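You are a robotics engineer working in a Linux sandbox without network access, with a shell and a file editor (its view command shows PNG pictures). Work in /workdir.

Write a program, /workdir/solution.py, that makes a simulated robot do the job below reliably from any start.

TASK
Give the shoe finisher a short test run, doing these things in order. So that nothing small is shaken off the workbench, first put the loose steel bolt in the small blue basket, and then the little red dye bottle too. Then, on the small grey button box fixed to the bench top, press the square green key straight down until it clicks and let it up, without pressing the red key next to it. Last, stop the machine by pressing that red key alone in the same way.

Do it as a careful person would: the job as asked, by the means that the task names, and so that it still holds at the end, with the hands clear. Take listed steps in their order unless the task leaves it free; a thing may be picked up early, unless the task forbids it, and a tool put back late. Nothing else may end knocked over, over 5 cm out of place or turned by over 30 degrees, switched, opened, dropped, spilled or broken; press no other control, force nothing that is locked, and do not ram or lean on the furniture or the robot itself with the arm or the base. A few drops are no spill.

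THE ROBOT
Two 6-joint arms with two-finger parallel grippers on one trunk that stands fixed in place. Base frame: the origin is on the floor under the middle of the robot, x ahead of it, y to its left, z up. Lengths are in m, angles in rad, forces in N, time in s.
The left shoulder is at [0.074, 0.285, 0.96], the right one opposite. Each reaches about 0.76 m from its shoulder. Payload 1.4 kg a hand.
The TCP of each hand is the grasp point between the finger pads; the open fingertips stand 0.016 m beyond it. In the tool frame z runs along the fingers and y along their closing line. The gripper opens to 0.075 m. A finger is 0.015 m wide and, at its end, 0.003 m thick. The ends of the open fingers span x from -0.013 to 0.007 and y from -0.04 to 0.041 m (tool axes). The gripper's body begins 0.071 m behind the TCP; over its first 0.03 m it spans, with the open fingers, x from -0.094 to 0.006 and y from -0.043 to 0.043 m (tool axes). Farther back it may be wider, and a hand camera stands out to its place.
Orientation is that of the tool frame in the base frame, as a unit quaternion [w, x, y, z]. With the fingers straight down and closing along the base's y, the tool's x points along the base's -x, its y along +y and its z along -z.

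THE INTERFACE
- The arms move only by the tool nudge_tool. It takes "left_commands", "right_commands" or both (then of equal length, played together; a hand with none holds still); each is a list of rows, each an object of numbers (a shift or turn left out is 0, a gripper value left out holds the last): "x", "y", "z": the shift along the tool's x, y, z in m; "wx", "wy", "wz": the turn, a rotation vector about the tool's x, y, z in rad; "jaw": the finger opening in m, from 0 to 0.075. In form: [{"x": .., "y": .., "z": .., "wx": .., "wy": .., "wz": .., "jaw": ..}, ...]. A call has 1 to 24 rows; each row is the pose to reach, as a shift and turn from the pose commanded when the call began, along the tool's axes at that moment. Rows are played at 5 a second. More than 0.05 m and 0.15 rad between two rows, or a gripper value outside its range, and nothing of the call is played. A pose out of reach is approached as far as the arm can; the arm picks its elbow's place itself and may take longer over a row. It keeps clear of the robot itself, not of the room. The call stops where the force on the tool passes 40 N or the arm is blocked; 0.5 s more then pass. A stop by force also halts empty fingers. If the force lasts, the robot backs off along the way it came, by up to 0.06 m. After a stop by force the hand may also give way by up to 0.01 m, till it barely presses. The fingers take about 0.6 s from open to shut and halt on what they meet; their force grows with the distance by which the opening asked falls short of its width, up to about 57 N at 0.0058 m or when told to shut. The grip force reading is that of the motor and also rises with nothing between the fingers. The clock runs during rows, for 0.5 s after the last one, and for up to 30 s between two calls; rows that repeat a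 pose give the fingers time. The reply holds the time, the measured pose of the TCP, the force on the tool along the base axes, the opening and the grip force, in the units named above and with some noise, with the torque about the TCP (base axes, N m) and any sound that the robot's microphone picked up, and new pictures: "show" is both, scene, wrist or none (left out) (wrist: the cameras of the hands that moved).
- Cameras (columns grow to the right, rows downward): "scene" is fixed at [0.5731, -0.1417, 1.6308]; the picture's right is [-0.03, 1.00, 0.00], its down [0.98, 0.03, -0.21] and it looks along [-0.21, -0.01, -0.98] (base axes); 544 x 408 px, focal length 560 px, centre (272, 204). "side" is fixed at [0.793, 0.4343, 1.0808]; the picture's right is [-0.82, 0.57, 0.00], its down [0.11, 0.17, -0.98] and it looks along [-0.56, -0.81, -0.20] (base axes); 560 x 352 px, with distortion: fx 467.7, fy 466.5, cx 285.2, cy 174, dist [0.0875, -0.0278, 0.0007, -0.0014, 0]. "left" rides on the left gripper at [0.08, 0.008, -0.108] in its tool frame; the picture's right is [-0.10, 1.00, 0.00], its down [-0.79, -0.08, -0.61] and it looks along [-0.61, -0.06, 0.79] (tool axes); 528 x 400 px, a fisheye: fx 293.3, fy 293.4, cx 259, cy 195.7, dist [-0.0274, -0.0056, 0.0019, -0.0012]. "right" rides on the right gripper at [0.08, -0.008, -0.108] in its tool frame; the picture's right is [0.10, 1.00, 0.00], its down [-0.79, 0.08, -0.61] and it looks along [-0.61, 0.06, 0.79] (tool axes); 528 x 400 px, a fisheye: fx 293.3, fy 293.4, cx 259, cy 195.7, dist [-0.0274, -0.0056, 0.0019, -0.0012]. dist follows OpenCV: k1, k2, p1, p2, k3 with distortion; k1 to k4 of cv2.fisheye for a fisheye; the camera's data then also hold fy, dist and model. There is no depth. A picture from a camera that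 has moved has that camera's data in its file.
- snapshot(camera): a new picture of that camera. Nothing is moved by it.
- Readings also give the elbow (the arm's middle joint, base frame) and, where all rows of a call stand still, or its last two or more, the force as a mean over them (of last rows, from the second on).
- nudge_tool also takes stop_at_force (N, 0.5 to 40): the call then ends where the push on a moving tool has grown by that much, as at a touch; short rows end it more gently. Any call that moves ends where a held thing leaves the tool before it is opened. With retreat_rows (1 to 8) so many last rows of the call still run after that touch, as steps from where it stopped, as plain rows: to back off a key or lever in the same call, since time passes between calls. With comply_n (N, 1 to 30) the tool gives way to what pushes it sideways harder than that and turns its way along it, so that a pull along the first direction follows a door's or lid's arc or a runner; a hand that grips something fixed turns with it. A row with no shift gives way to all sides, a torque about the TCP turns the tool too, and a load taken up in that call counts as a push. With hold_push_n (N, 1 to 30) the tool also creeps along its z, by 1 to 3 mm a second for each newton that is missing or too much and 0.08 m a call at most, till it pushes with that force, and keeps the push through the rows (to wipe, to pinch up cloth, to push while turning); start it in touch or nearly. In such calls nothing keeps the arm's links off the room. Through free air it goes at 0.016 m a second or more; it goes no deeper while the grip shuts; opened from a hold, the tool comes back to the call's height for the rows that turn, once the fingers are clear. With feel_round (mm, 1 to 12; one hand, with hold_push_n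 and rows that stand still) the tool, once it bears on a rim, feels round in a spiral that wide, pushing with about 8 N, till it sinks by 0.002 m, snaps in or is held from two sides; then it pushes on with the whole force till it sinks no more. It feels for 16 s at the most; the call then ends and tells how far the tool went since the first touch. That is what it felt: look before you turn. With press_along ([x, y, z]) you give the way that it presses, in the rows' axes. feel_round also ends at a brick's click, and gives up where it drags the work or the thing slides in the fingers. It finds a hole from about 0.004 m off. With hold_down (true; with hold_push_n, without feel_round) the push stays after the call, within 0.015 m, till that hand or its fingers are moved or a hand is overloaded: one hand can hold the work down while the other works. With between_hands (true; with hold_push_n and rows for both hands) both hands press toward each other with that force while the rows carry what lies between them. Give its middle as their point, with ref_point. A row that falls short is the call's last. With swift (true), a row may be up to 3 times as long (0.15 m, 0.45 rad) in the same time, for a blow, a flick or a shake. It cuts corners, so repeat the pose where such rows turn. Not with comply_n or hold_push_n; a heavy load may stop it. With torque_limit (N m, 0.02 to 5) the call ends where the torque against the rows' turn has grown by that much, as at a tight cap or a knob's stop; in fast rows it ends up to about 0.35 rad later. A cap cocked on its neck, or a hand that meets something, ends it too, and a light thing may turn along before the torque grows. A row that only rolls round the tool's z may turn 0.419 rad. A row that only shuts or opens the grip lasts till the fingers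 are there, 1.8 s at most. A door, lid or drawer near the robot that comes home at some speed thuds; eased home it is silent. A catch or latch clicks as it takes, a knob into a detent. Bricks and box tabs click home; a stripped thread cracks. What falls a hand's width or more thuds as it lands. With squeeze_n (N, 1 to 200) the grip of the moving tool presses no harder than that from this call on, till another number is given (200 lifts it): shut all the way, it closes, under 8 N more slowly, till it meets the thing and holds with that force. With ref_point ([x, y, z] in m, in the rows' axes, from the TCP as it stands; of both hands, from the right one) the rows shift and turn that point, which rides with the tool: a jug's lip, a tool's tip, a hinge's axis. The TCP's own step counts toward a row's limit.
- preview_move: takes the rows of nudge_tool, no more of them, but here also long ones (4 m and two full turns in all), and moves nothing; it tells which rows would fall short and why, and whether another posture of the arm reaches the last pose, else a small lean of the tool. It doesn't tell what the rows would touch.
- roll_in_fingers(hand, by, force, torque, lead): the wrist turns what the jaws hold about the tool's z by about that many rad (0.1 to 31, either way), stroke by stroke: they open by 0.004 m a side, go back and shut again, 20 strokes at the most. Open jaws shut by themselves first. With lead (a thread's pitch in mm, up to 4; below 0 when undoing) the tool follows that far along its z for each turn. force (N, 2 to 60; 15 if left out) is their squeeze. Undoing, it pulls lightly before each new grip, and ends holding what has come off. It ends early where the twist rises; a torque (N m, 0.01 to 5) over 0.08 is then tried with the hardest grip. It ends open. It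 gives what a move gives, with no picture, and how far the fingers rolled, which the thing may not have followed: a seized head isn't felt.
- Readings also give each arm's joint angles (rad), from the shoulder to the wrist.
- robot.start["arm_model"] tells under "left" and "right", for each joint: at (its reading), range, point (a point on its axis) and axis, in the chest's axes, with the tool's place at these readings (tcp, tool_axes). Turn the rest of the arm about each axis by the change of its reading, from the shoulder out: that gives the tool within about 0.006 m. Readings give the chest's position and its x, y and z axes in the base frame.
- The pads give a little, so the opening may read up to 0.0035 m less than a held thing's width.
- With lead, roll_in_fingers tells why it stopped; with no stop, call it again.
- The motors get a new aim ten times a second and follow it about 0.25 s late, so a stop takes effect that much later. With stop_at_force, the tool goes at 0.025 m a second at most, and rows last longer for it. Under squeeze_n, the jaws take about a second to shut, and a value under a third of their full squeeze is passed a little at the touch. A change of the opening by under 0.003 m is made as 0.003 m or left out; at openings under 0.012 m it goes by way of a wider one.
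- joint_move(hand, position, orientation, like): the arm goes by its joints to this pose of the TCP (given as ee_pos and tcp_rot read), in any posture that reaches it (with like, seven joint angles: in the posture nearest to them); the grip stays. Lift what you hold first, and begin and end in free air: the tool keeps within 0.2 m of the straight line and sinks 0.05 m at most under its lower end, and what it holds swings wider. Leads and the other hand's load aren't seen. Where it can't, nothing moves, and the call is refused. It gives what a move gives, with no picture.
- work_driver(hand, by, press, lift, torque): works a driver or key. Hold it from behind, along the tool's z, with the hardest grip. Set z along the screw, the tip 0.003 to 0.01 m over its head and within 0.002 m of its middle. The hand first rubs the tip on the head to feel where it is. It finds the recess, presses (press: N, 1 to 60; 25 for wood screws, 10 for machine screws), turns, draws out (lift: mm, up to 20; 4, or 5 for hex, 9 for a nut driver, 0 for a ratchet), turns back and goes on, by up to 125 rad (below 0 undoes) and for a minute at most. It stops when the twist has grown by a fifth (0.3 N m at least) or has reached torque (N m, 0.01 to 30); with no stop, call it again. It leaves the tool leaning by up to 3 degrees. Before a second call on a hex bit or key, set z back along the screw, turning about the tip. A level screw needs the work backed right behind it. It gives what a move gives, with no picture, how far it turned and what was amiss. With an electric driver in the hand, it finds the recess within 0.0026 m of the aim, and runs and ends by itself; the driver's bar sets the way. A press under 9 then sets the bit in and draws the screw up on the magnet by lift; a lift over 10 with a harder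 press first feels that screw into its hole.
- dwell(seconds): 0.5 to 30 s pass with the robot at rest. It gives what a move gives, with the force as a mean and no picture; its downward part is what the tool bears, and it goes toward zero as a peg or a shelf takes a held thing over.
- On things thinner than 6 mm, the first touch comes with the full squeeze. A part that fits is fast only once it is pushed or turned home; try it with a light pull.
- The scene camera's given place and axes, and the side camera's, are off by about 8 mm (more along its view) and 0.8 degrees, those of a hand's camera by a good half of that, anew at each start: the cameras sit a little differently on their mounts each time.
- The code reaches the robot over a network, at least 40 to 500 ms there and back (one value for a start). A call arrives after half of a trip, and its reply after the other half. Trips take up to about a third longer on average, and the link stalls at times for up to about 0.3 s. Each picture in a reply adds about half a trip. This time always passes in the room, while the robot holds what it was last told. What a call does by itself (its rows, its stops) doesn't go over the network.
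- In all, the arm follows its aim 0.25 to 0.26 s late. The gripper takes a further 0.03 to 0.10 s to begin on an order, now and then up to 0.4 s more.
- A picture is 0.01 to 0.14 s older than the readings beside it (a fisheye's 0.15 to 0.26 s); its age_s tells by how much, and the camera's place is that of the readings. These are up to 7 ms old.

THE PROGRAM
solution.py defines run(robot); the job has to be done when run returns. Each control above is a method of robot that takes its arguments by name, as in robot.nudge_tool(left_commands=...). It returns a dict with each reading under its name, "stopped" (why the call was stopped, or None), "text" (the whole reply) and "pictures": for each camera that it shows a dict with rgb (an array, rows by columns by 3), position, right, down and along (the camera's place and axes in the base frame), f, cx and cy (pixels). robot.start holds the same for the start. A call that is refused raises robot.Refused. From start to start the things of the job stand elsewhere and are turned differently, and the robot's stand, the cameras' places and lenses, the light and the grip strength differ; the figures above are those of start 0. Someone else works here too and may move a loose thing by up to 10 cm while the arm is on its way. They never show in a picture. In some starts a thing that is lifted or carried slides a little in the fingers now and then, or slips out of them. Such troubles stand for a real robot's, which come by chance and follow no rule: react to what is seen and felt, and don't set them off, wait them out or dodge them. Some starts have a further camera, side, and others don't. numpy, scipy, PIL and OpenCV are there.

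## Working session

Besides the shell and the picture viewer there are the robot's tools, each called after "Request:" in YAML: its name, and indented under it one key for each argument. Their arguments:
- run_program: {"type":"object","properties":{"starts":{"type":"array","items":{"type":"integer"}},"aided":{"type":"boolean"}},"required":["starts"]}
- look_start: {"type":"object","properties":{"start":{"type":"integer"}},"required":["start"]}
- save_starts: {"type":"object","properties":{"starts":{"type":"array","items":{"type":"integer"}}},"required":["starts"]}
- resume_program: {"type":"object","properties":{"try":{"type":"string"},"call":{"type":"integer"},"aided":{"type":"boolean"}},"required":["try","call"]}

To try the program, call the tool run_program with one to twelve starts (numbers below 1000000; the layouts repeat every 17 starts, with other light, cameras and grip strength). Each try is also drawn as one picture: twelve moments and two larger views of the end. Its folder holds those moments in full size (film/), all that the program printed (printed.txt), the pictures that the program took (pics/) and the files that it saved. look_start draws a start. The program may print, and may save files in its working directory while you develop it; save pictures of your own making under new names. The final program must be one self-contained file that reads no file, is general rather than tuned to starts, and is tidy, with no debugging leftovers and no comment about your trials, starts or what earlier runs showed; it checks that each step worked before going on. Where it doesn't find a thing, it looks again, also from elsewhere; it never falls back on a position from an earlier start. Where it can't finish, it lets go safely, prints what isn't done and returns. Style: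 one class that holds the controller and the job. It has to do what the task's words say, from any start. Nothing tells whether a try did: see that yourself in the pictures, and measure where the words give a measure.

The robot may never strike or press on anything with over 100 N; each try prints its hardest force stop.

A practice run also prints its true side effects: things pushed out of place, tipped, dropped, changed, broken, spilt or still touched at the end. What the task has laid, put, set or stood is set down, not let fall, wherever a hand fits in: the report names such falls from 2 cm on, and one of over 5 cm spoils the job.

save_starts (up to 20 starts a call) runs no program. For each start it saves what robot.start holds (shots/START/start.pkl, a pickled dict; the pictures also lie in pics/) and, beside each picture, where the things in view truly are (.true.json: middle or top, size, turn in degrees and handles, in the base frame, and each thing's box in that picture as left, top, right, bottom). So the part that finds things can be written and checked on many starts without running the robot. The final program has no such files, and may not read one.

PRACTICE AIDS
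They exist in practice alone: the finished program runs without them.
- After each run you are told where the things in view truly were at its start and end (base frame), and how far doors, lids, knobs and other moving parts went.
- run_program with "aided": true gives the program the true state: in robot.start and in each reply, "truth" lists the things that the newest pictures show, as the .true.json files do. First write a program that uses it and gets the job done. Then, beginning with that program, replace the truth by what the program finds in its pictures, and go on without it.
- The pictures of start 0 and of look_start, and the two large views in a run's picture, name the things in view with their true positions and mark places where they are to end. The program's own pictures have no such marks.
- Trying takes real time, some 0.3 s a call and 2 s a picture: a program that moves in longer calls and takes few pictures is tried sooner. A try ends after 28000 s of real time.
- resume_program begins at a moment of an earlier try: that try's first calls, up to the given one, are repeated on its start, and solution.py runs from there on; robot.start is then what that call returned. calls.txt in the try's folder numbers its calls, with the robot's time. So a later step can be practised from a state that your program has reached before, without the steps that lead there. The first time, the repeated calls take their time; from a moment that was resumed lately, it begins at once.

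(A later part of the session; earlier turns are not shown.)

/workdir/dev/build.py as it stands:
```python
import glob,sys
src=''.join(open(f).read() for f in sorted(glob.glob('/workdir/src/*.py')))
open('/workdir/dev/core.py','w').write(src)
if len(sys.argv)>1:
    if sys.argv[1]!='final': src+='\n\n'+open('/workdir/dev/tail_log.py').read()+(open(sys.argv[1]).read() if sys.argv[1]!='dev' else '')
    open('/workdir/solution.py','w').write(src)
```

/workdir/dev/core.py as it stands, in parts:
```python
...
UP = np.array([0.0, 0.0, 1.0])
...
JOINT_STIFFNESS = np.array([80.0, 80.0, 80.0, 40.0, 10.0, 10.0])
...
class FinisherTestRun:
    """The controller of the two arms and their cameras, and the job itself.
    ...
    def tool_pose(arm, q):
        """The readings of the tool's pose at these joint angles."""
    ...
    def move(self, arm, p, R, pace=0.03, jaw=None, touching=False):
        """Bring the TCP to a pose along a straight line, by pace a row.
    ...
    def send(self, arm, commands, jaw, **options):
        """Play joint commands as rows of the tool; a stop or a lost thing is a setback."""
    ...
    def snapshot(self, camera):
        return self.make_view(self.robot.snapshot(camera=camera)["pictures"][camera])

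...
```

Request:
resume_program:
  try: "031_start119"
  call: 72
  aided: true

```text
start 119: the program ran to its end; ended at 139 s after 26 calls; force stops 0; side effects: bench start is still touched; picture: runs/032_start119/film.png
truly, at the start (base frame, m): bolt middle [0.468, -0.122, 0.746], turned 93.0 degrees; small basket middle [0.415, -0.241, 0.777], turned -107.0 degrees; small dye bottle middle [0.52, -0.064, 0.776], turned 90.0 degrees; green bench button middle [0.609, -0.093, 0.793], slid to -0.0 (shut 0.0, open 0.005); red bench button middle [0.609, -0.147, 0.793], slid to -0.0 (shut 0.0, open 0.005); bottle cap middle [0.52, -0.064, 0.808], turned 90.0 degrees; red isolator switch middle [0.645, -0.249, 0.84], turned to 90.0 degrees (shut 0.0, open 90.0); top narrow drawer middle [0.451, -0.145, 0.601], slid to 0.0 (shut 0.0, open 0.27)
truly, at the end (base frame, m): bolt middle [0.439, -0.243, 0.75], turned 86.0 degrees; small basket middle [0.416, -0.239, 0.777], turned -106.0 degrees; small dye bottle middle [0.393, -0.233, 0.78], turned 163.0 degrees; green bench button middle [0.609, -0.093, 0.788], slid to 0.005 (shut 0.0, open 0.005); red bench button middle [0.609, -0.147, 0.793], slid to -0.0 (shut 0.0, open 0.005); scouring sponge middle [0.71, -0.015, 0.756]; red isolator switch middle [0.645, -0.249, 0.84], turned to 90.0 degrees (shut 0.0, open 90.0); shoe finisher plug middle [0.745, -0.255, 0.85], turned -180.0 degrees; sanding block middle [0.69, 0.12, 0.755], turned 95.0 degrees; bottle cap middle [0.393, -0.233, 0.812], turned 163.0 degrees; sole heel middle [0.81, 0.064, 0.742], turned to 0.0 degrees (shut 0.0, open 50.0); top narrow drawer middle [0.451, -0.145, 0.601], slid to 0.0 (shut 0.0, open 0.27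); sole waist middle [0.81, 0.112, 0.742], turned to -0.0 degrees (shut 0.0, open 50.0); shoe finisher cord middle [0.884, -0.229, 0.756]; small spray bottle middle [0.93, -0.05, 0.852], turned -180.0 degrees; gum sole middle [0.812, 0.17, 0.742], turned 87.0 degrees
truly, parts that move: green bench button slides from 0 (shut) to 5 (open) mm: -0 at the start, -0 to 5 on the way, 5 at the end; red bench button slides from 0 (shut) to 5 (open) mm: -0 at the start, -0 to -0 on the way, -0 at the end; red isolator switch turns from 0 (shut) to 90 (open) degrees: 90 at the start, 90 to 90 on the way, 90 at the end; top narrow drawer slides from 0 (shut) to 270 (open) mm: 0 at the start, 0 to 0 on the way, 0 at the end; sole heel turns from 0 (shut) to 50 (open) degrees: 0 at the start, 0 to 0 on the way, 0 at the end; second narrow drawer slides from 0 (shut) to 270 (open) mm: 0 at the start, 0 to 0 on the way, 0 at the end; sole waist turns from 0 (shut) to 50 (open) degrees: -0 at the start, -0 to -0 on the way, -0 at the end; sole ball turns from 0 (shut) to 50 (open) degrees: 0 at the start, 0 to 0 on the way, 0 at the end
1 z 814.3 Fz 3.3 key [[0.609, -0.093, 0.792]] None
2 z 811.8 Fz 4.2 key [[0.609, -0.093, 0.791]] click
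3 z 811.8 Fz 4.5 key [[0.609, -0.093, 0.791]] None
4 z 809.0 Fz 5.8 key [[0.609, -0.093, 0.788]] None
5 z 808.8 Fz 7.3 key [[0.609, -0.093, 0.788]] None
6 z 808.6 Fz 8.5 key [[0.609, -0.093, 0.788]] None
4 z 809.0 Fz 7.8 key [[0.609, -0.093, 0.788]] None
2 z 812.5 Fz 3.8 key [[0.609, -0.093, 0.791]] None
1 z 812.6 Fz 4.0 key [[0.609, -0.093, 0.791]] None
0 z 813.5 Fz 2.7 key [[0.609, -0.093, 0.792]] None
6 z 808.8 Fz 7.8 key [[0.609, -0.093, 0.788]] None
3 z 810.1 Fz 5.1 key [[0.609, -0.093, 0.788]] None
0 z 814.6 Fz 1.8 key [[0.609, -0.093, 0.793]] None
-1 z 815.6 Fz 0.6 key [[0.609, -0.093, 0.793]] None
6 z 808.2 Fz 6.9 key [[0.609, -0.093, 0.788]] click
3 z 810.3 Fz 4.2 key [[0.609, -0.093, 0.789]] None
0 z 815.1 Fz 2.9 key [[0.609, -0.093, 0.793]] None
-2 z 814.0 Fz 0.9 key [[0.609, -0.093, 0.792]] None
6 z 808.6 Fz 7.9 key [[0.609, -0.093, 0.788]] click
3 z 809.5 Fz 5.3 key [[0.609, -0.093, 0.788]] None
0 z 814.1 Fz 2.2 key [[0.609, -0.093, 0.793]] None
-3 z 815.6 Fz 1.0 key [[0.609, -0.093, 0.792]] None
3 z 812.5 Fz 5.0 key [[0.609, -0.093, 0.791]] click
6 z 808.5 Fz 5.9 key [[0.609, -0.093, 0.788]] None
```

```bash
cd /workdir && cat > dev/exp_press.py <<'E'

def run(robot):
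    np.set_printoptions(linewidth=200,suppress=True,precision=1)
    class P:
        Refused=robot.Refused
        start=dict(robot.start)
        def __getattr__(s,k): return getattr(robot,k)
    P.start['pictures']={c:robot.snapshot(camera=c)['pictures'][c] for c in('left','right')}
    P.start.setdefault('chest position',[0,0,.96])
    J=FinisherTestRun(P()); arm=J.arms[1]; J.bench=.74
    p0,R=arm.p.copy(),arm.R.copy(); rng=np.random.default_rng(1); out={}
    for i in range(25):
      for rate in (0.5,1,2.5,5):
        p=p0+rng.normal(0,.001,3)
        for _ in range(2): J.move(arm,p+.015*UP,R,pace=.02)
        J.clicked=False; J.move(arm,p-.004*UP,R,pace=.006,touching=True); early=J.clicked
        levers=(J.tool_pose(arm,arm.q+1e-3*np.eye(6))[0]-arm.p)[:,2]/1e-3
        f=np.minimum(np.arange(1,5/rate+3)*rate,5)
        r=J.send(arm,arm.command-np.outer(f,levers/JOINT_STIFFNESS),None); n=early+str(r.get('heard')).count('click')
        out.setdefault(rate,[]).append((n,r['right_wrist_force'][2],np.linalg.norm((arm.p-p)[:2])*1e3))
        J.move(arm,p+.001*UP,R,pace=.015,touching=True)
    for k,v in out.items(): v=np.array(v); print(k,''.join('%d'%x for x in v[:,0]),v[:,1:].mean(0),v[:,1:].max(0))
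E
cat dev/core.py dev/exp_press.py > solution.py
```

```text
(no output)
```

Request:
resume_program:
  try: "031_start119"
  call: 72

```text
start 119: the program crashed; ended at 371 s after 151 calls; force stops 1, the hardest at 40 N; side effects: none; picture: runs/033_start119/film.png
truly, at the start (base frame, m): bolt middle [0.468, -0.122, 0.746], turned 93.0 degrees; small basket middle [0.415, -0.241, 0.777], turned -107.0 degrees; small dye bottle middle [0.52, -0.064, 0.776], turned 90.0 degrees; green bench button middle [0.609, -0.093, 0.793], slid to -0.0 (shut 0.0, open 0.005); red bench button middle [0.609, -0.147, 0.793], slid to -0.0 (shut 0.0, open 0.005); bottle cap middle [0.52, -0.064, 0.808], turned 90.0 degrees; red isolator switch middle [0.645, -0.249, 0.84], turned to 90.0 degrees (shut 0.0, open 90.0); top narrow drawer middle [0.451, -0.145, 0.601], slid to 0.0 (shut 0.0, open 0.27)
truly, at the end (base frame, m): bolt middle [0.439, -0.243, 0.75], turned 86.0 degrees; small basket middle [0.416, -0.239, 0.777], turned -106.0 degrees; small dye bottle middle [0.393, -0.233, 0.78], turned 163.0 degrees; green bench button middle [0.609, -0.093, 0.793], slid to -0.0 (shut 0.0, open 0.005); red bench button middle [0.609, -0.147, 0.793], slid to -0.0 (shut 0.0, open 0.005); scouring sponge middle [0.71, -0.015, 0.756]; red isolator switch middle [0.645, -0.249, 0.84], turned to 90.0 degrees (shut 0.0, open 90.0); shoe finisher plug middle [0.745, -0.255, 0.85], turned -180.0 degrees; sanding block middle [0.69, 0.12, 0.755], turned 95.0 degrees; bottle cap middle [0.393, -0.233, 0.812], turned 163.0 degrees; sole heel middle [0.81, 0.064, 0.742], turned to 0.0 degrees (shut 0.0, open 50.0); top narrow drawer middle [0.451,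 -0.145, 0.601], slid to 0.0 (shut 0.0, open 0.27); sole waist middle [0.81, 0.112, 0.742], turned to -0.0 degrees (shut 0.0, open 50.0); shoe finisher cord middle [0.884, -0.229, 0.756]; small spray bottle middle [0.93, -0.05, 0.852], turned -180.0 degrees; gum sole middle [0.812, 0.17, 0.742], turned 87.0 degrees
truly, parts that move: green bench button slides from 0 (shut) to 5 (open) mm: -0 at the start, -0 to 5 on the way, -0 at the end; red bench button slides from 0 (shut) to 5 (open) mm: -0 at the start, -0 to -0 on the way, -0 at the end; red isolator switch turns from 0 (shut) to 90 (open) degrees: 90 at the start, 90 to 90 on the way, 90 at the end; top narrow drawer slides from 0 (shut) to 270 (open) mm: 0 at the start, 0 to 0 on the way, 0 at the end; sole heel turns from 0 (shut) to 50 (open) degrees: 0 at the start, 0 to 0 on the way, 0 at the end; sole waist turns from 0 (shut) to 50 (open) degrees: -0 at the start, -0 to -0 on the way, -0 at the end
Traceback (most recent call last):
  File "solution.py", line 1346, in run
    r=J.send(arm,arm.command-np.outer(f,levers/JOINT_STIFFNESS),None); n=early+str(r.get('heard')).count('click')
  File "solution.py", line 770, in send
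    raise InterruptedError(reply["stopped"])
InterruptedError: stopped in row 6 (right hand): the force on the tool passed its limit at 40 N (the readings are from after the stop); the commanded pose is now the measured one
```

```bash
cd /workdir && python dev/build.py final && wc solution.py && sed -n 1,420p solution.py
```

```text
 1327  7894 68281 solution.py
"""Test run of the shoe finisher.

The bolt and then the dye bottle are set down in the basket; then the green key and the
red key are pressed until each clicks.

The arms' readings are some millimetres and degrees off, so the job is steered by sight.
The scene camera's picture of the bench top serves as a map.  Each picture of a hand camera
is matched to the map's wood grain, which tells where that hand truly is.  Things are found
by fitting the outline of their known shape to the pictures.  All places are in the map's
frame unless they are called readings; lengths are in m and angles in rad.
"""
from contextlib import suppress
from itertools import product
from types import SimpleNamespace as Record

import cv2
import numpy as np
from scipy.spatial.transform import Rotation

UP = np.array([0.0, 0.0, 1.0])

# The things.  Round ones are lists of (distance from the head or foot, radius).
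PROFILES = {
    "bolt": np.array([(0.0, 0.007), (0.003, 0.007), (0.011, 0.004), (0.018, 0.004),
                      (0.025, 0.004), (0.032, 0.004), (0.039, 0.004), (0.046, 0.004)]),
    "bottle": np.array([(0.0, 0.013), (0.012, 0.013), (0.024, 0.013), (0.036, 0.013),
                        (0.047, 0.013), (0.062, 0.012), (0.069, 0.012), (0.076, 0.012)]),
}
BOTTLE_SHOULDER = 0.053  # where the red body ends
BOTTLE_BODY = np.array([(d, 0.013) for d in np.linspace(0.0, BOTTLE_SHOULDER, 7)])
BASKET_HALF = np.array([0.070, 0.036])
BASKET_HEIGHT, BASKET_WALL, BASKET_FLOOR = 0.075, 0.0045, 0.004
KEY_SPACING, KEY_SIDE, KEY_HEIGHT, KEY_LEVEL, KEY_TRAVEL = 0.054, 0.0205, 0.0055, 0.0535, 0.005
# The machine's parts: place from the red key (along the keys, across), half sizes, height.
FIXTURES = ((-0.027, 0.007, (0.055, 0.035), 0.050), (0.075, 0.007, (0.047, 0.009), 0.018),
            (0.16, 0.085, (0.042, 0.100), 0.170), (0.105, 0.036, (0.018, 0.025), 0.125))

# How they are handled: least fit to count as seen, thickness, squeeze (N), openings.
SEEN = {"basket": 0.25, "bolt": 0.6, "bottle": 0.5}
THICKNESS = {"bolt": 0.008, "bottle": 0.026}
SQUEEZE = {"bolt": 35, "bottle": 18}
JAWS_TO_PICK = {"bolt": (0.030, 0.018), "bottle": (0.054, 0.038)}
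JAW_TO_RELEASE = {"bolt": 0.014, "bottle": 0.033}
BOTTLE_GRIP_HEIGHT = 0.040
TRAVEL_HEIGHT, VIEWING_HEIGHT = 0.165, 0.21
WORST_COST = 15  # of a plan that is still carried out
SLACKS = (1, 1, 1, 1.3, 1.7, 2.2, 3)  # how closely the hand has to be aligned, look by look
KEY_PUSHES, KEY_FOLLOW_THROUGH = (5, 3, 4, 5, 6, 6), 3  # N added, before and after the click

# The hand.  The outline is (x, thickness, z) of a finger as its camera sees it.
TIP, JAW_WIDE, JAW_EMPTY = 0.016, 0.075, 0.0035
FINGER_OUTLINE = np.array([(7.5, 20.4, -46.8), (7.5, 6.3, -12.6), (7.5, 3.1, 7.2),
                           (6.9, 3.2, 9.2), (9.7, 0.0, 9.2), (-10.1, 0.0, 8.2),
                           (-34.7, 0.0, -28.8)]) / 1000
HAND_BODY = np.array(
    [(x, y, -0.060) for x in np.linspace(0.01, -0.094, 7) for y in np.linspace(-0.047, 0.047, 5)]
    + [(x, y, z) for x, z in ((0.045, -0.10), (0.075, -0.092), (0.11, -0.092), (0.11, -0.125))
       for y in (-0.026, 0.0, 0.026)]
    + list(product((0.0, -0.09), (-0.04, 0.04), (-0.11, -0.15, -0.19))))

# The arm: its six moving joints, their dead play and their stiffness (N m per rad).
ARM_BASE, SHOULDER_OUT = np.array([0.06, 0.3, 0.0]), 0.02
LINKS, WRIST = np.array([0.264, 0.252, 0.074]), np.array([-0.0438, 0.0, -0.166])
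JOINT_LIMITS = np.array([(-2.5, -1.53, 0.0, -1.29, -1.5, -2.05),
                         (2.5, 2.05, 2.8, 1.77, 1.5, 2.05)])
JOINT_PLAY = np.array([0.0025, 0.012, 0.0065, 0.0035, 0.0025, 0.003])
JOINT_STIFFNESS = np.array([80.0, 80.0, 80.0, 40.0, 10.0, 10.0])

MAP_STEP, MAP_CORNER, MAP_CELLS = 0.0015, np.array([0.05, -0.8]), (620, 1070)


def unit(v):
    return v / (np.linalg.norm(v, axis=-1, keepdims=True) + 1e-12)


def dot(a, b):
    return np.sum(a * b, axis=-1)


def wrap(angle):
    return (angle + np.pi) % (2 * np.pi) - np.pi


def heading(yaw):
    """The level unit vector of a compass angle."""
    return np.stack([np.cos(yaw), np.sin(yaw), np.zeros_like(yaw)], axis=-1)


def turn(vector):
    return Rotation.from_rotvec(vector).as_matrix()


def turn_vector(matrix):
    return Rotation.from_matrix(matrix).as_rotvec()


def attitude(yaw, pitch=0.0, roll=0.0):
    """Tool axes with the fingers down, pitched toward the yaw and rolled about it."""
    angles = np.stack(np.broadcast_arrays(yaw, roll, np.pi - pitch), axis=-1)
    return Rotation.from_euler("ZXY", angles).as_matrix()


def shortfall(value, wanted):
    """A cost that is 0 at the wanted value or more, 1 at zero and higher below."""
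    return np.square(np.maximum(1 - value / wanted, 0.0))


def cheapest(plans):
    return min(plans, key=lambda plan: plan.cost)


def blur(image, sigma):
    return cv2.GaussianBlur(image, (0, 0), sigma)


def masked_blur(image, mask, sigma):
    return blur(image * mask, sigma) / (blur(mask, sigma) + 1e-5)


def disk(radius):
    return cv2.getStructuringElement(cv2.MORPH_ELLIPSE, (2 * radius + 1,) * 2)


def ramp(x, low, high):
    return np.clip((x - low) / (high - low), 0.0, 1.0)


class FinisherTestRun:
    """The controller of the two arms and their cameras, and the job itself.

    A setback that is worth another try raises InterruptedError; the end of all tries
    raises RuntimeError."""

    def __init__(self, robot):
        self.robot = robot
        self.random = np.random.default_rng(0)
        self.arms = [self.make_arm(name, side) for name, side in (("left", 1), ("right", -1))]
        self.bench = max(arm.p[2] for arm in self.arms) - 0.25  # a guess, till it is measured
        self.map = self.keys = None
        self.things = dict.fromkeys(SEEN)  # where each was last seen
        self.lost = set(SEEN)  # those that have to be searched for
        self.missed = {name: [] for name in SEEN}  # where a closer look did not show them
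        self.tried = []  # the plans that were begun
        self.clicked = False  # whether the last push on a key was heard to work
        self.to_do = {"bolt": "put the bolt in the basket",
                      "bottle": "put the dye bottle in the basket",
                      "green": "press the green key", "red": "press the red key"}

    # ------------------------------------------------------------------ cameras

    @staticmethod
    def make_view(picture):
        """A picture with its camera and, for each pixel, how well it fits some colours."""
        rgb = np.asarray(picture["rgb"], np.float32)
        r, g, b = np.moveaxis(np.log(blur(rgb, 0.8) + 4), -1, 0)
        warm, yellow = r - g, g - b
        wood = ((warm + yellow > 0.25) & (yellow > np.maximum(0.16, 0.6 * warm))
                & (warm > -0.02) & (warm < 0.55) & (r > np.log(25))).astype(np.uint8)
        wood = cv2.morphologyEx(wood, cv2.MORPH_OPEN, disk(1))
        weight = wood.astype(np.float32)
        wood_warm, wood_yellow = (
            (blur(c * weight, 12) + 0.05 * (np.median(c[wood > 0]) if wood.any() else 0.28))
            / (blur(weight, 12) + 0.05) for c in (warm, yellow))
        hue = warm - np.maximum(yellow, 0.0) * wood_warm / wood_yellow
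        cast = np.clip(0.55 - np.median(wood_warm + wood_yellow), -0.17, 0.12)
        blue = ramp(b - r - cast, 0.12, 0.30) * ramp(g, np.log(25), np.log(45))
        glare = ramp(b, np.log(190), np.log(225)) * cv2.dilate(blue, disk(4))
        blue = np.maximum(blue, glare)
        odd = np.maximum(ramp(np.abs(hue), 0.10, 0.30), ramp(yellow / wood_yellow, 0.9, 0.3))
        wood = cv2.erode(cv2.morphologyEx(wood, cv2.MORPH_CLOSE, disk(3)), disk(2))
        axes = np.transpose([picture[k] for k in ("right", "down", "along")])
        return Record(
            p=np.array(picture["position"], float), R=Rotation.from_matrix(axes).as_matrix(),
            f=np.array([picture["f"], picture.get("fy", picture["f"])]),
            centre=np.array([picture["cx"], picture["cy"]]) - 0.5,
            dist=np.array(picture.get("dist", np.zeros(5))),
            fisheye=picture.get("model") == "fisheye",
            rgb=rgb, light=np.log(rgb @ np.float32([0.4, 0.45, 0.15]) + 8),
            wood=wood.astype(np.float32), blue=blue,
            thing=odd * (1 - blue), red=ramp(hue, 0.10, 0.30) * (1 - blue),
            key_red=ramp(warm - np.maximum(yellow, 0.0), 0.2, 0.5),
            key_green=ramp(np.minimum(-warm, 3 * yellow), 0.15, 0.45))

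    @staticmethod
    def bend(view, x):
        """The lens's distortion factor at an angle (fisheye) or a tangent (other lenses)."""
        k = view.dist[:4] if view.fisheye else view.dist[:2]
        return 1 + x * x * np.polyval(k[::-1], x * x)

    def project(self, view, points):
        q = ((points - view.p) @ view.R).astype(np.float32)
        off = np.hypot(q[..., 0], q[..., 1]) + 1e-9
        angle = np.minimum(np.arctan2(off, q[..., 2]), 1.3)
        x = angle if view.fisheye else np.tan(angle)
        scale = x * self.bend(view, np.minimum(x, 1.3)) / off
        return q[..., :2] * scale[..., None] * view.f + view.centre

    def ray(self, view, pixel):
        m = (np.asarray(pixel, float) - view.centre) / view.f
        x = off = np.linalg.norm(m) + 1e-9
        for _ in range(8):
            x = off / self.bend(view, x)
        angle = x if view.fisheye else np.arctan(x)
        return view.R @ np.append(m * np.sin(angle) / off, np.cos(angle))

    def at_height(self, view, pixel, z):
        ray = self.ray(view, pixel)
        return view.p + ray * (z - view.p[2]) / ray[2]

    @staticmethod
    def pick_pixels(image, pixels):
        """Values at a table of pixels; NaN outside the picture."""
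        pixels = pixels.astype(np.float32)
        return np.concatenate([
            cv2.remap(image, pixels[i:i + 30000], None, cv2.INTER_LINEAR, borderValue=np.nan)
            for i in range(0, len(pixels), 30000)])

    def sample(self, view, image, points):
        return self.pick_pixels(image, self.project(view, points))

    def cover(self, view, points):
        """The pixels of a view that the hull of these points covers."""
        hull = cv2.convexHull(np.rint(self.project(view, points)).astype(np.int32))
        return cv2.fillConvexPoly(np.zeros(view.light.shape, np.uint8), hull, 1)

    def climb(self, score, seed, spread, widths, count=250):
        """Maximise score(guesses, width) around a seed, from coarse widths to fine ones."""
        mean, floor = np.array(seed, float), np.diag(np.square(spread))
        cover = floor
        for width in widths:
            guesses = self.random.multivariate_normal(mean, cover, count)
            guesses[0] = mean
            best = guesses[np.argsort(-score(guesses, width))[:max(15, count // 50)]]
            mean, cover = best.mean(axis=0), 1.5 * np.cov(best.T) + 1e-3 * floor
        return mean

    # ------------------------------------------------------------------ the map

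    @staticmethod
    def grain(light, wood):
        """The fine pattern of the wood with even contrast, and where it is seen."""
        mask = (wood > 0.98).astype(np.float32)
        light = np.nan_to_num(light)
        fine = masked_blur(light, mask, 0.9) - masked_blur(light, mask, 3.5)
        return mask * fine / np.sqrt(masked_blur(fine * fine, mask, 7) + 0.004 ** 2), mask

    def make_map(self, view):
        cells = np.moveaxis(np.indices(MAP_CELLS), 0, -1) * MAP_STEP + MAP_CORNER
        points = np.dstack([cells, np.full(MAP_CELLS, self.bench)])
        grain, mask = self.grain(self.sample(view, view.light, points),
                                 self.sample(view, view.wood, points))
        self.map = Record(points=points, grain=grain, mask=mask, view=view,
                          slope=np.dstack(np.gradient(grain, MAP_STEP)))
        solid = cv2.morphologyEx(mask, cv2.MORPH_OPEN, disk(4)).astype(np.uint8)
        parts = cv2.connectedComponents(solid)[1]
        top = parts == 1 + np.argmax(np.bincount(parts.ravel())[1:])
        self.map.beside = 1 - self.cover(view, points[top]).astype(np.float32)

    def flatten(self, view, points):
        """The grain that a view shows at these points of the bench top."""
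        pixels = self.project(view, points)
        distance = np.linalg.norm(points - view.p, axis=-1)
        near = ramp(view.f[0] * MAP_STEP / distance, 1.3, 3.0).astype(np.float32)
        light = ((1 - near) * self.pick_pixels(view.light, pixels)
                 + near * self.pick_pixels(blur(view.light, 1.2), pixels))
        steep = view.p[2] - self.bench > 0.42 * distance
        return self.grain(light, self.pick_pixels(view.wood, pixels) * steep)

    @staticmethod
    def flow(view, points, pivot):
        """How flattened points move when the camera is shifted and turned about the pivot."""
        rays = points - view.p
        motion = np.zeros((len(points), 3, 6))
        motion[..., :3] = np.eye(3)
        motion[..., 3:] = np.moveaxis(np.cross(np.eye(3)[:, None], points - pivot), 0, -1)
        return motion[:, :2] - (rays[:, :2] / rays[:, 2:])[..., None] * motion[:, 2:]

    def match_patches(self, view, window, pivot, doubt, reach):
        """The camera motion on which most patches of grain agree, or None."""
        points, half = self.map.points[window], 12
        grain, mask = self.flatten(view, points)
        padded = np.pad(self.map.grain[window], reach)
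        fits, places = [], []
        for i, j in product(*(range(0, n - 2 * half, 16) for n in mask.shape)):
            patch = np.s_[i:i + 2 * half, j:j + 2 * half]
            if mask[patch].mean() > 0.7:
                around = padded[i:i + 2 * (half + reach), j:j + 2 * (half + reach)]
                fits.append(np.maximum(cv2.matchTemplate(around, grain[patch], cv2.TM_CCORR), 0))
                places.append(points[i + half, j + half])
        if len(fits) < 6:
            return None
        flow = self.flow(view, np.array(places), pivot).reshape(-1, 6) / MAP_STEP

        def agreement(motions, width):
            smooth = np.array([blur(fit * fit, width) for fit in fits])
            cells = np.rint(motions @ flow.T).astype(int).reshape(len(motions), -1, 2)
            cells = np.clip(cells + reach, 0, 2 * reach)
            return smooth[np.arange(len(fits)), cells[..., 0], cells[..., 1]].sum(axis=1)

        widths = np.geomspace(reach / 10, 0.5, 4 + reach // 8)
        return self.climb(agreement, np.zeros(6), doubt, widths, count=3000)

    def register(self, view, pivot, doubt):
        """Move a view's camera till its wood grain lies on the map's; tell if it then does."""
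        ahead = self.ray(view, view.centre)
        height = view.p[2] - self.bench
        middle = (view.p[:2] + 0.5 * height * ahead[:2] - MAP_CORNER) / MAP_STEP
        half = int(min(0.3, 1.8 * height) / MAP_STEP)
        window = tuple(slice(max(int(m) - half, 0), max(int(m) + half, 0)) for m in middle)
        points, known = self.map.points[window], self.map.grain[window]
        if min(known.shape) < 40:
            return False
        pivot, total = np.array(pivot), np.zeros(6)

        def displace(motion):
            rotation = turn(motion[3:])
            view.p, view.R = pivot + motion[:3] + rotation @ (view.p - pivot), rotation @ view.R
            pivot[:] += motion[:3]
            total[:] += motion

        close = np.minimum(doubt, np.repeat([0.005, 0.02], 3))
        for spread, reach in ([(doubt, 40)] if doubt[0] > 0.008 else []) + [(close, 12)]:
            motion = self.match_patches(view, window, pivot, spread, reach)
            if motion is not None:
                displace(motion)
        for _ in range(8):
            grain, mask = self.flatten(view, points)
            mask *= self.map.mask[window]
            likeness = mask * blur(grain * known, 7) / np.sqrt(
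                blur(grain * grain * mask, 7) * blur(known * known * mask, 7) + 1e-3)
            weight = ramp(likeness, 0.2, 1.2) ** 2 * cv2.erode(mask, disk(1)) / 20
            used = weight > 0
            if used.sum() < 1500:
                return False
            flow = self.flow(view, points[used], pivot)
            a, b = (np.einsum("ni,nij->nj", slope[used], flow) for slope in
                    (self.map.slope[window], np.dstack(np.gradient(grain, MAP_STEP))))
            normal = (a.T * weight[used]) @ b
            motion = np.linalg.solve((normal + normal.T) / 2 + np.diag(doubt ** -2.0),
                                     (a + b).T @ (weight * (grain - known))[used] / 2
                                     - total / doubt ** 2)
            displace(motion)
            if np.abs(motion / np.repeat([1, 5], 3)).max() < 1e-4:
                break
        return likeness.sum() / mask.sum() > 0.52 and np.abs(total / doubt).max() < 5

    def fit_mount(self, view):
        """How far a hand camera sits from its given place, by the open fingers' outline.

        The view's camera is given in the tool's frame."""
        outline = np.concatenate([
            np.linspace(a, b, 2 * n + 1)[1::2] for a, b, n in
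            zip(FINGER_OUTLINE, FINGER_OUTLINE[1:], (14, 8, 1, 2, 3, 14))])
        tangents = np.repeat(unit(np.diff(FINGER_OUTLINE, axis=0)), (14, 8, 1, 2, 3, 14), axis=0)
        outline[:, 1] += JAW_WIDE / 2
        points = np.vstack([outline, outline * [1, -1, 1]])
        tangents = np.vstack([tangents, tangents * [-1, 1, -1]])

        def sharpness(offsets, width):
            shifted = points - offsets[:, None]
            pixels = self.project(view, shifted)
            along = unit(self.project(view, shifted + 0.001 * tangents) - pixels)
            out = width * along[..., ::-1] * [-1, 1]
            light = blur(view.light, 0.6 * width)
            step = self.pick_pixels(light, pixels + out) - self.pick_pixels(light, pixels - out)
            return np.tanh(np.nan_to_num(step)).mean(axis=1)

        grid = np.array(list(product(*(np.arange(-n, n + 1, 2) for n in (16, 12, 22))))) / 1000
        seed = grid[np.argmax(sharpness(grid, 3.0))]
        return self.climb(sharpness, seed, [0.002] * 3, (2.5, 2, 1.5, 1.2, 1, 1, 1, 1))

    # ------------------------------------------------------------------ finding things

    @staticmethod
    def rod_outline(eye, middle, axis, profile, length, grow):
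        """Points on the outline of round things seen from the eye, grown by a margin."""
        side = unit(np.cross(axis, middle - eye) + 1e-9)[:, None]
        axis, middle = axis[:, None], middle[:, None]
        away = np.cross(side, axis)
        along, radius = profile[:, :1] - length / 2, profile[:, 1:] + grow
        parts = [middle + along[1:-1] * axis + s * radius[1:-1] * side for s in (-1, 1)]
        arc = np.radians([[25], [57], [90], [123], [155]])
        for end, outward in ((0, -1), (-1, 1)):
            centre = middle + (along[end] + outward * grow) * axis
            facing = np.sign(outward * dot(eye - centre, axis))[..., None]
            parts.append(centre + radius[end] * (np.cos(arc) * side + facing * np.sin(arc) * away))
        return np.concatenate(parts, axis=1)

    def contrast(self, view, image, inside, outside):
        """The step across an outline; its weakest third counts more, as it must be closed."""
        step = np.nan_to_num(self.sample(view, image, inside) - self.sample(view, image, outside))
        weakest = np.sort(step, axis=1)[:, :step.shape[1] // 3]
        return 0.7 * step.mean(axis=1) + 0.3 * np.maximum(weakest, 0).mean(axis=1)

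    @staticmethod
    def margin(view, points, width):
        """The width, widened by the blur of the view at these points."""
        return np.hypot(width, 1.8 * np.linalg.norm(points[0] - view.p) / view.f[0])

    def rod_fit(self, view, name, middle, axis, width):
        """How well a bolt or bottle in these poses fits the view, from 0 to about 1."""
        profile, width = PROFILES[name], self.margin(view, middle, width)
        length, inner = profile[-1, 0], min(width, profile[-1, 1] - 0.001)

        def part(image, shape):
            return self.contrast(view, image, *(
                self.rod_outline(view.p, middle, axis, shape, length, g) for g in (-inner, width)))

        fit = part(view.bolt if name == "bolt" else view.thing, profile)
        return fit if name == "bolt" else 0.75 * fit + 0.35 * part(view.red, BOTTLE_BODY)

    def rod_pose(self, name, upright, guesses):
        """Middles and axes of a bolt or bottle that rests at each guess of (x, y, yaw)."""
        profile = PROFILES[name]
        height = profile[-1, 0] / 2 if upright else profile[[0, -1], 1].mean()
        middle = np.column_stack([guesses[:, :2], np.full(len(guesses), self.bench + height)])
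        if self.things.get("basket"):
            middle[:, 2] += BASKET_FLOOR * (self.basket_distance(middle) < 0)
        slope = (profile[-1, 1] - profile[0, 1]) / profile[-1, 0]
        lying = unit(heading(guesses[:, 2]) + slope * UP)
```

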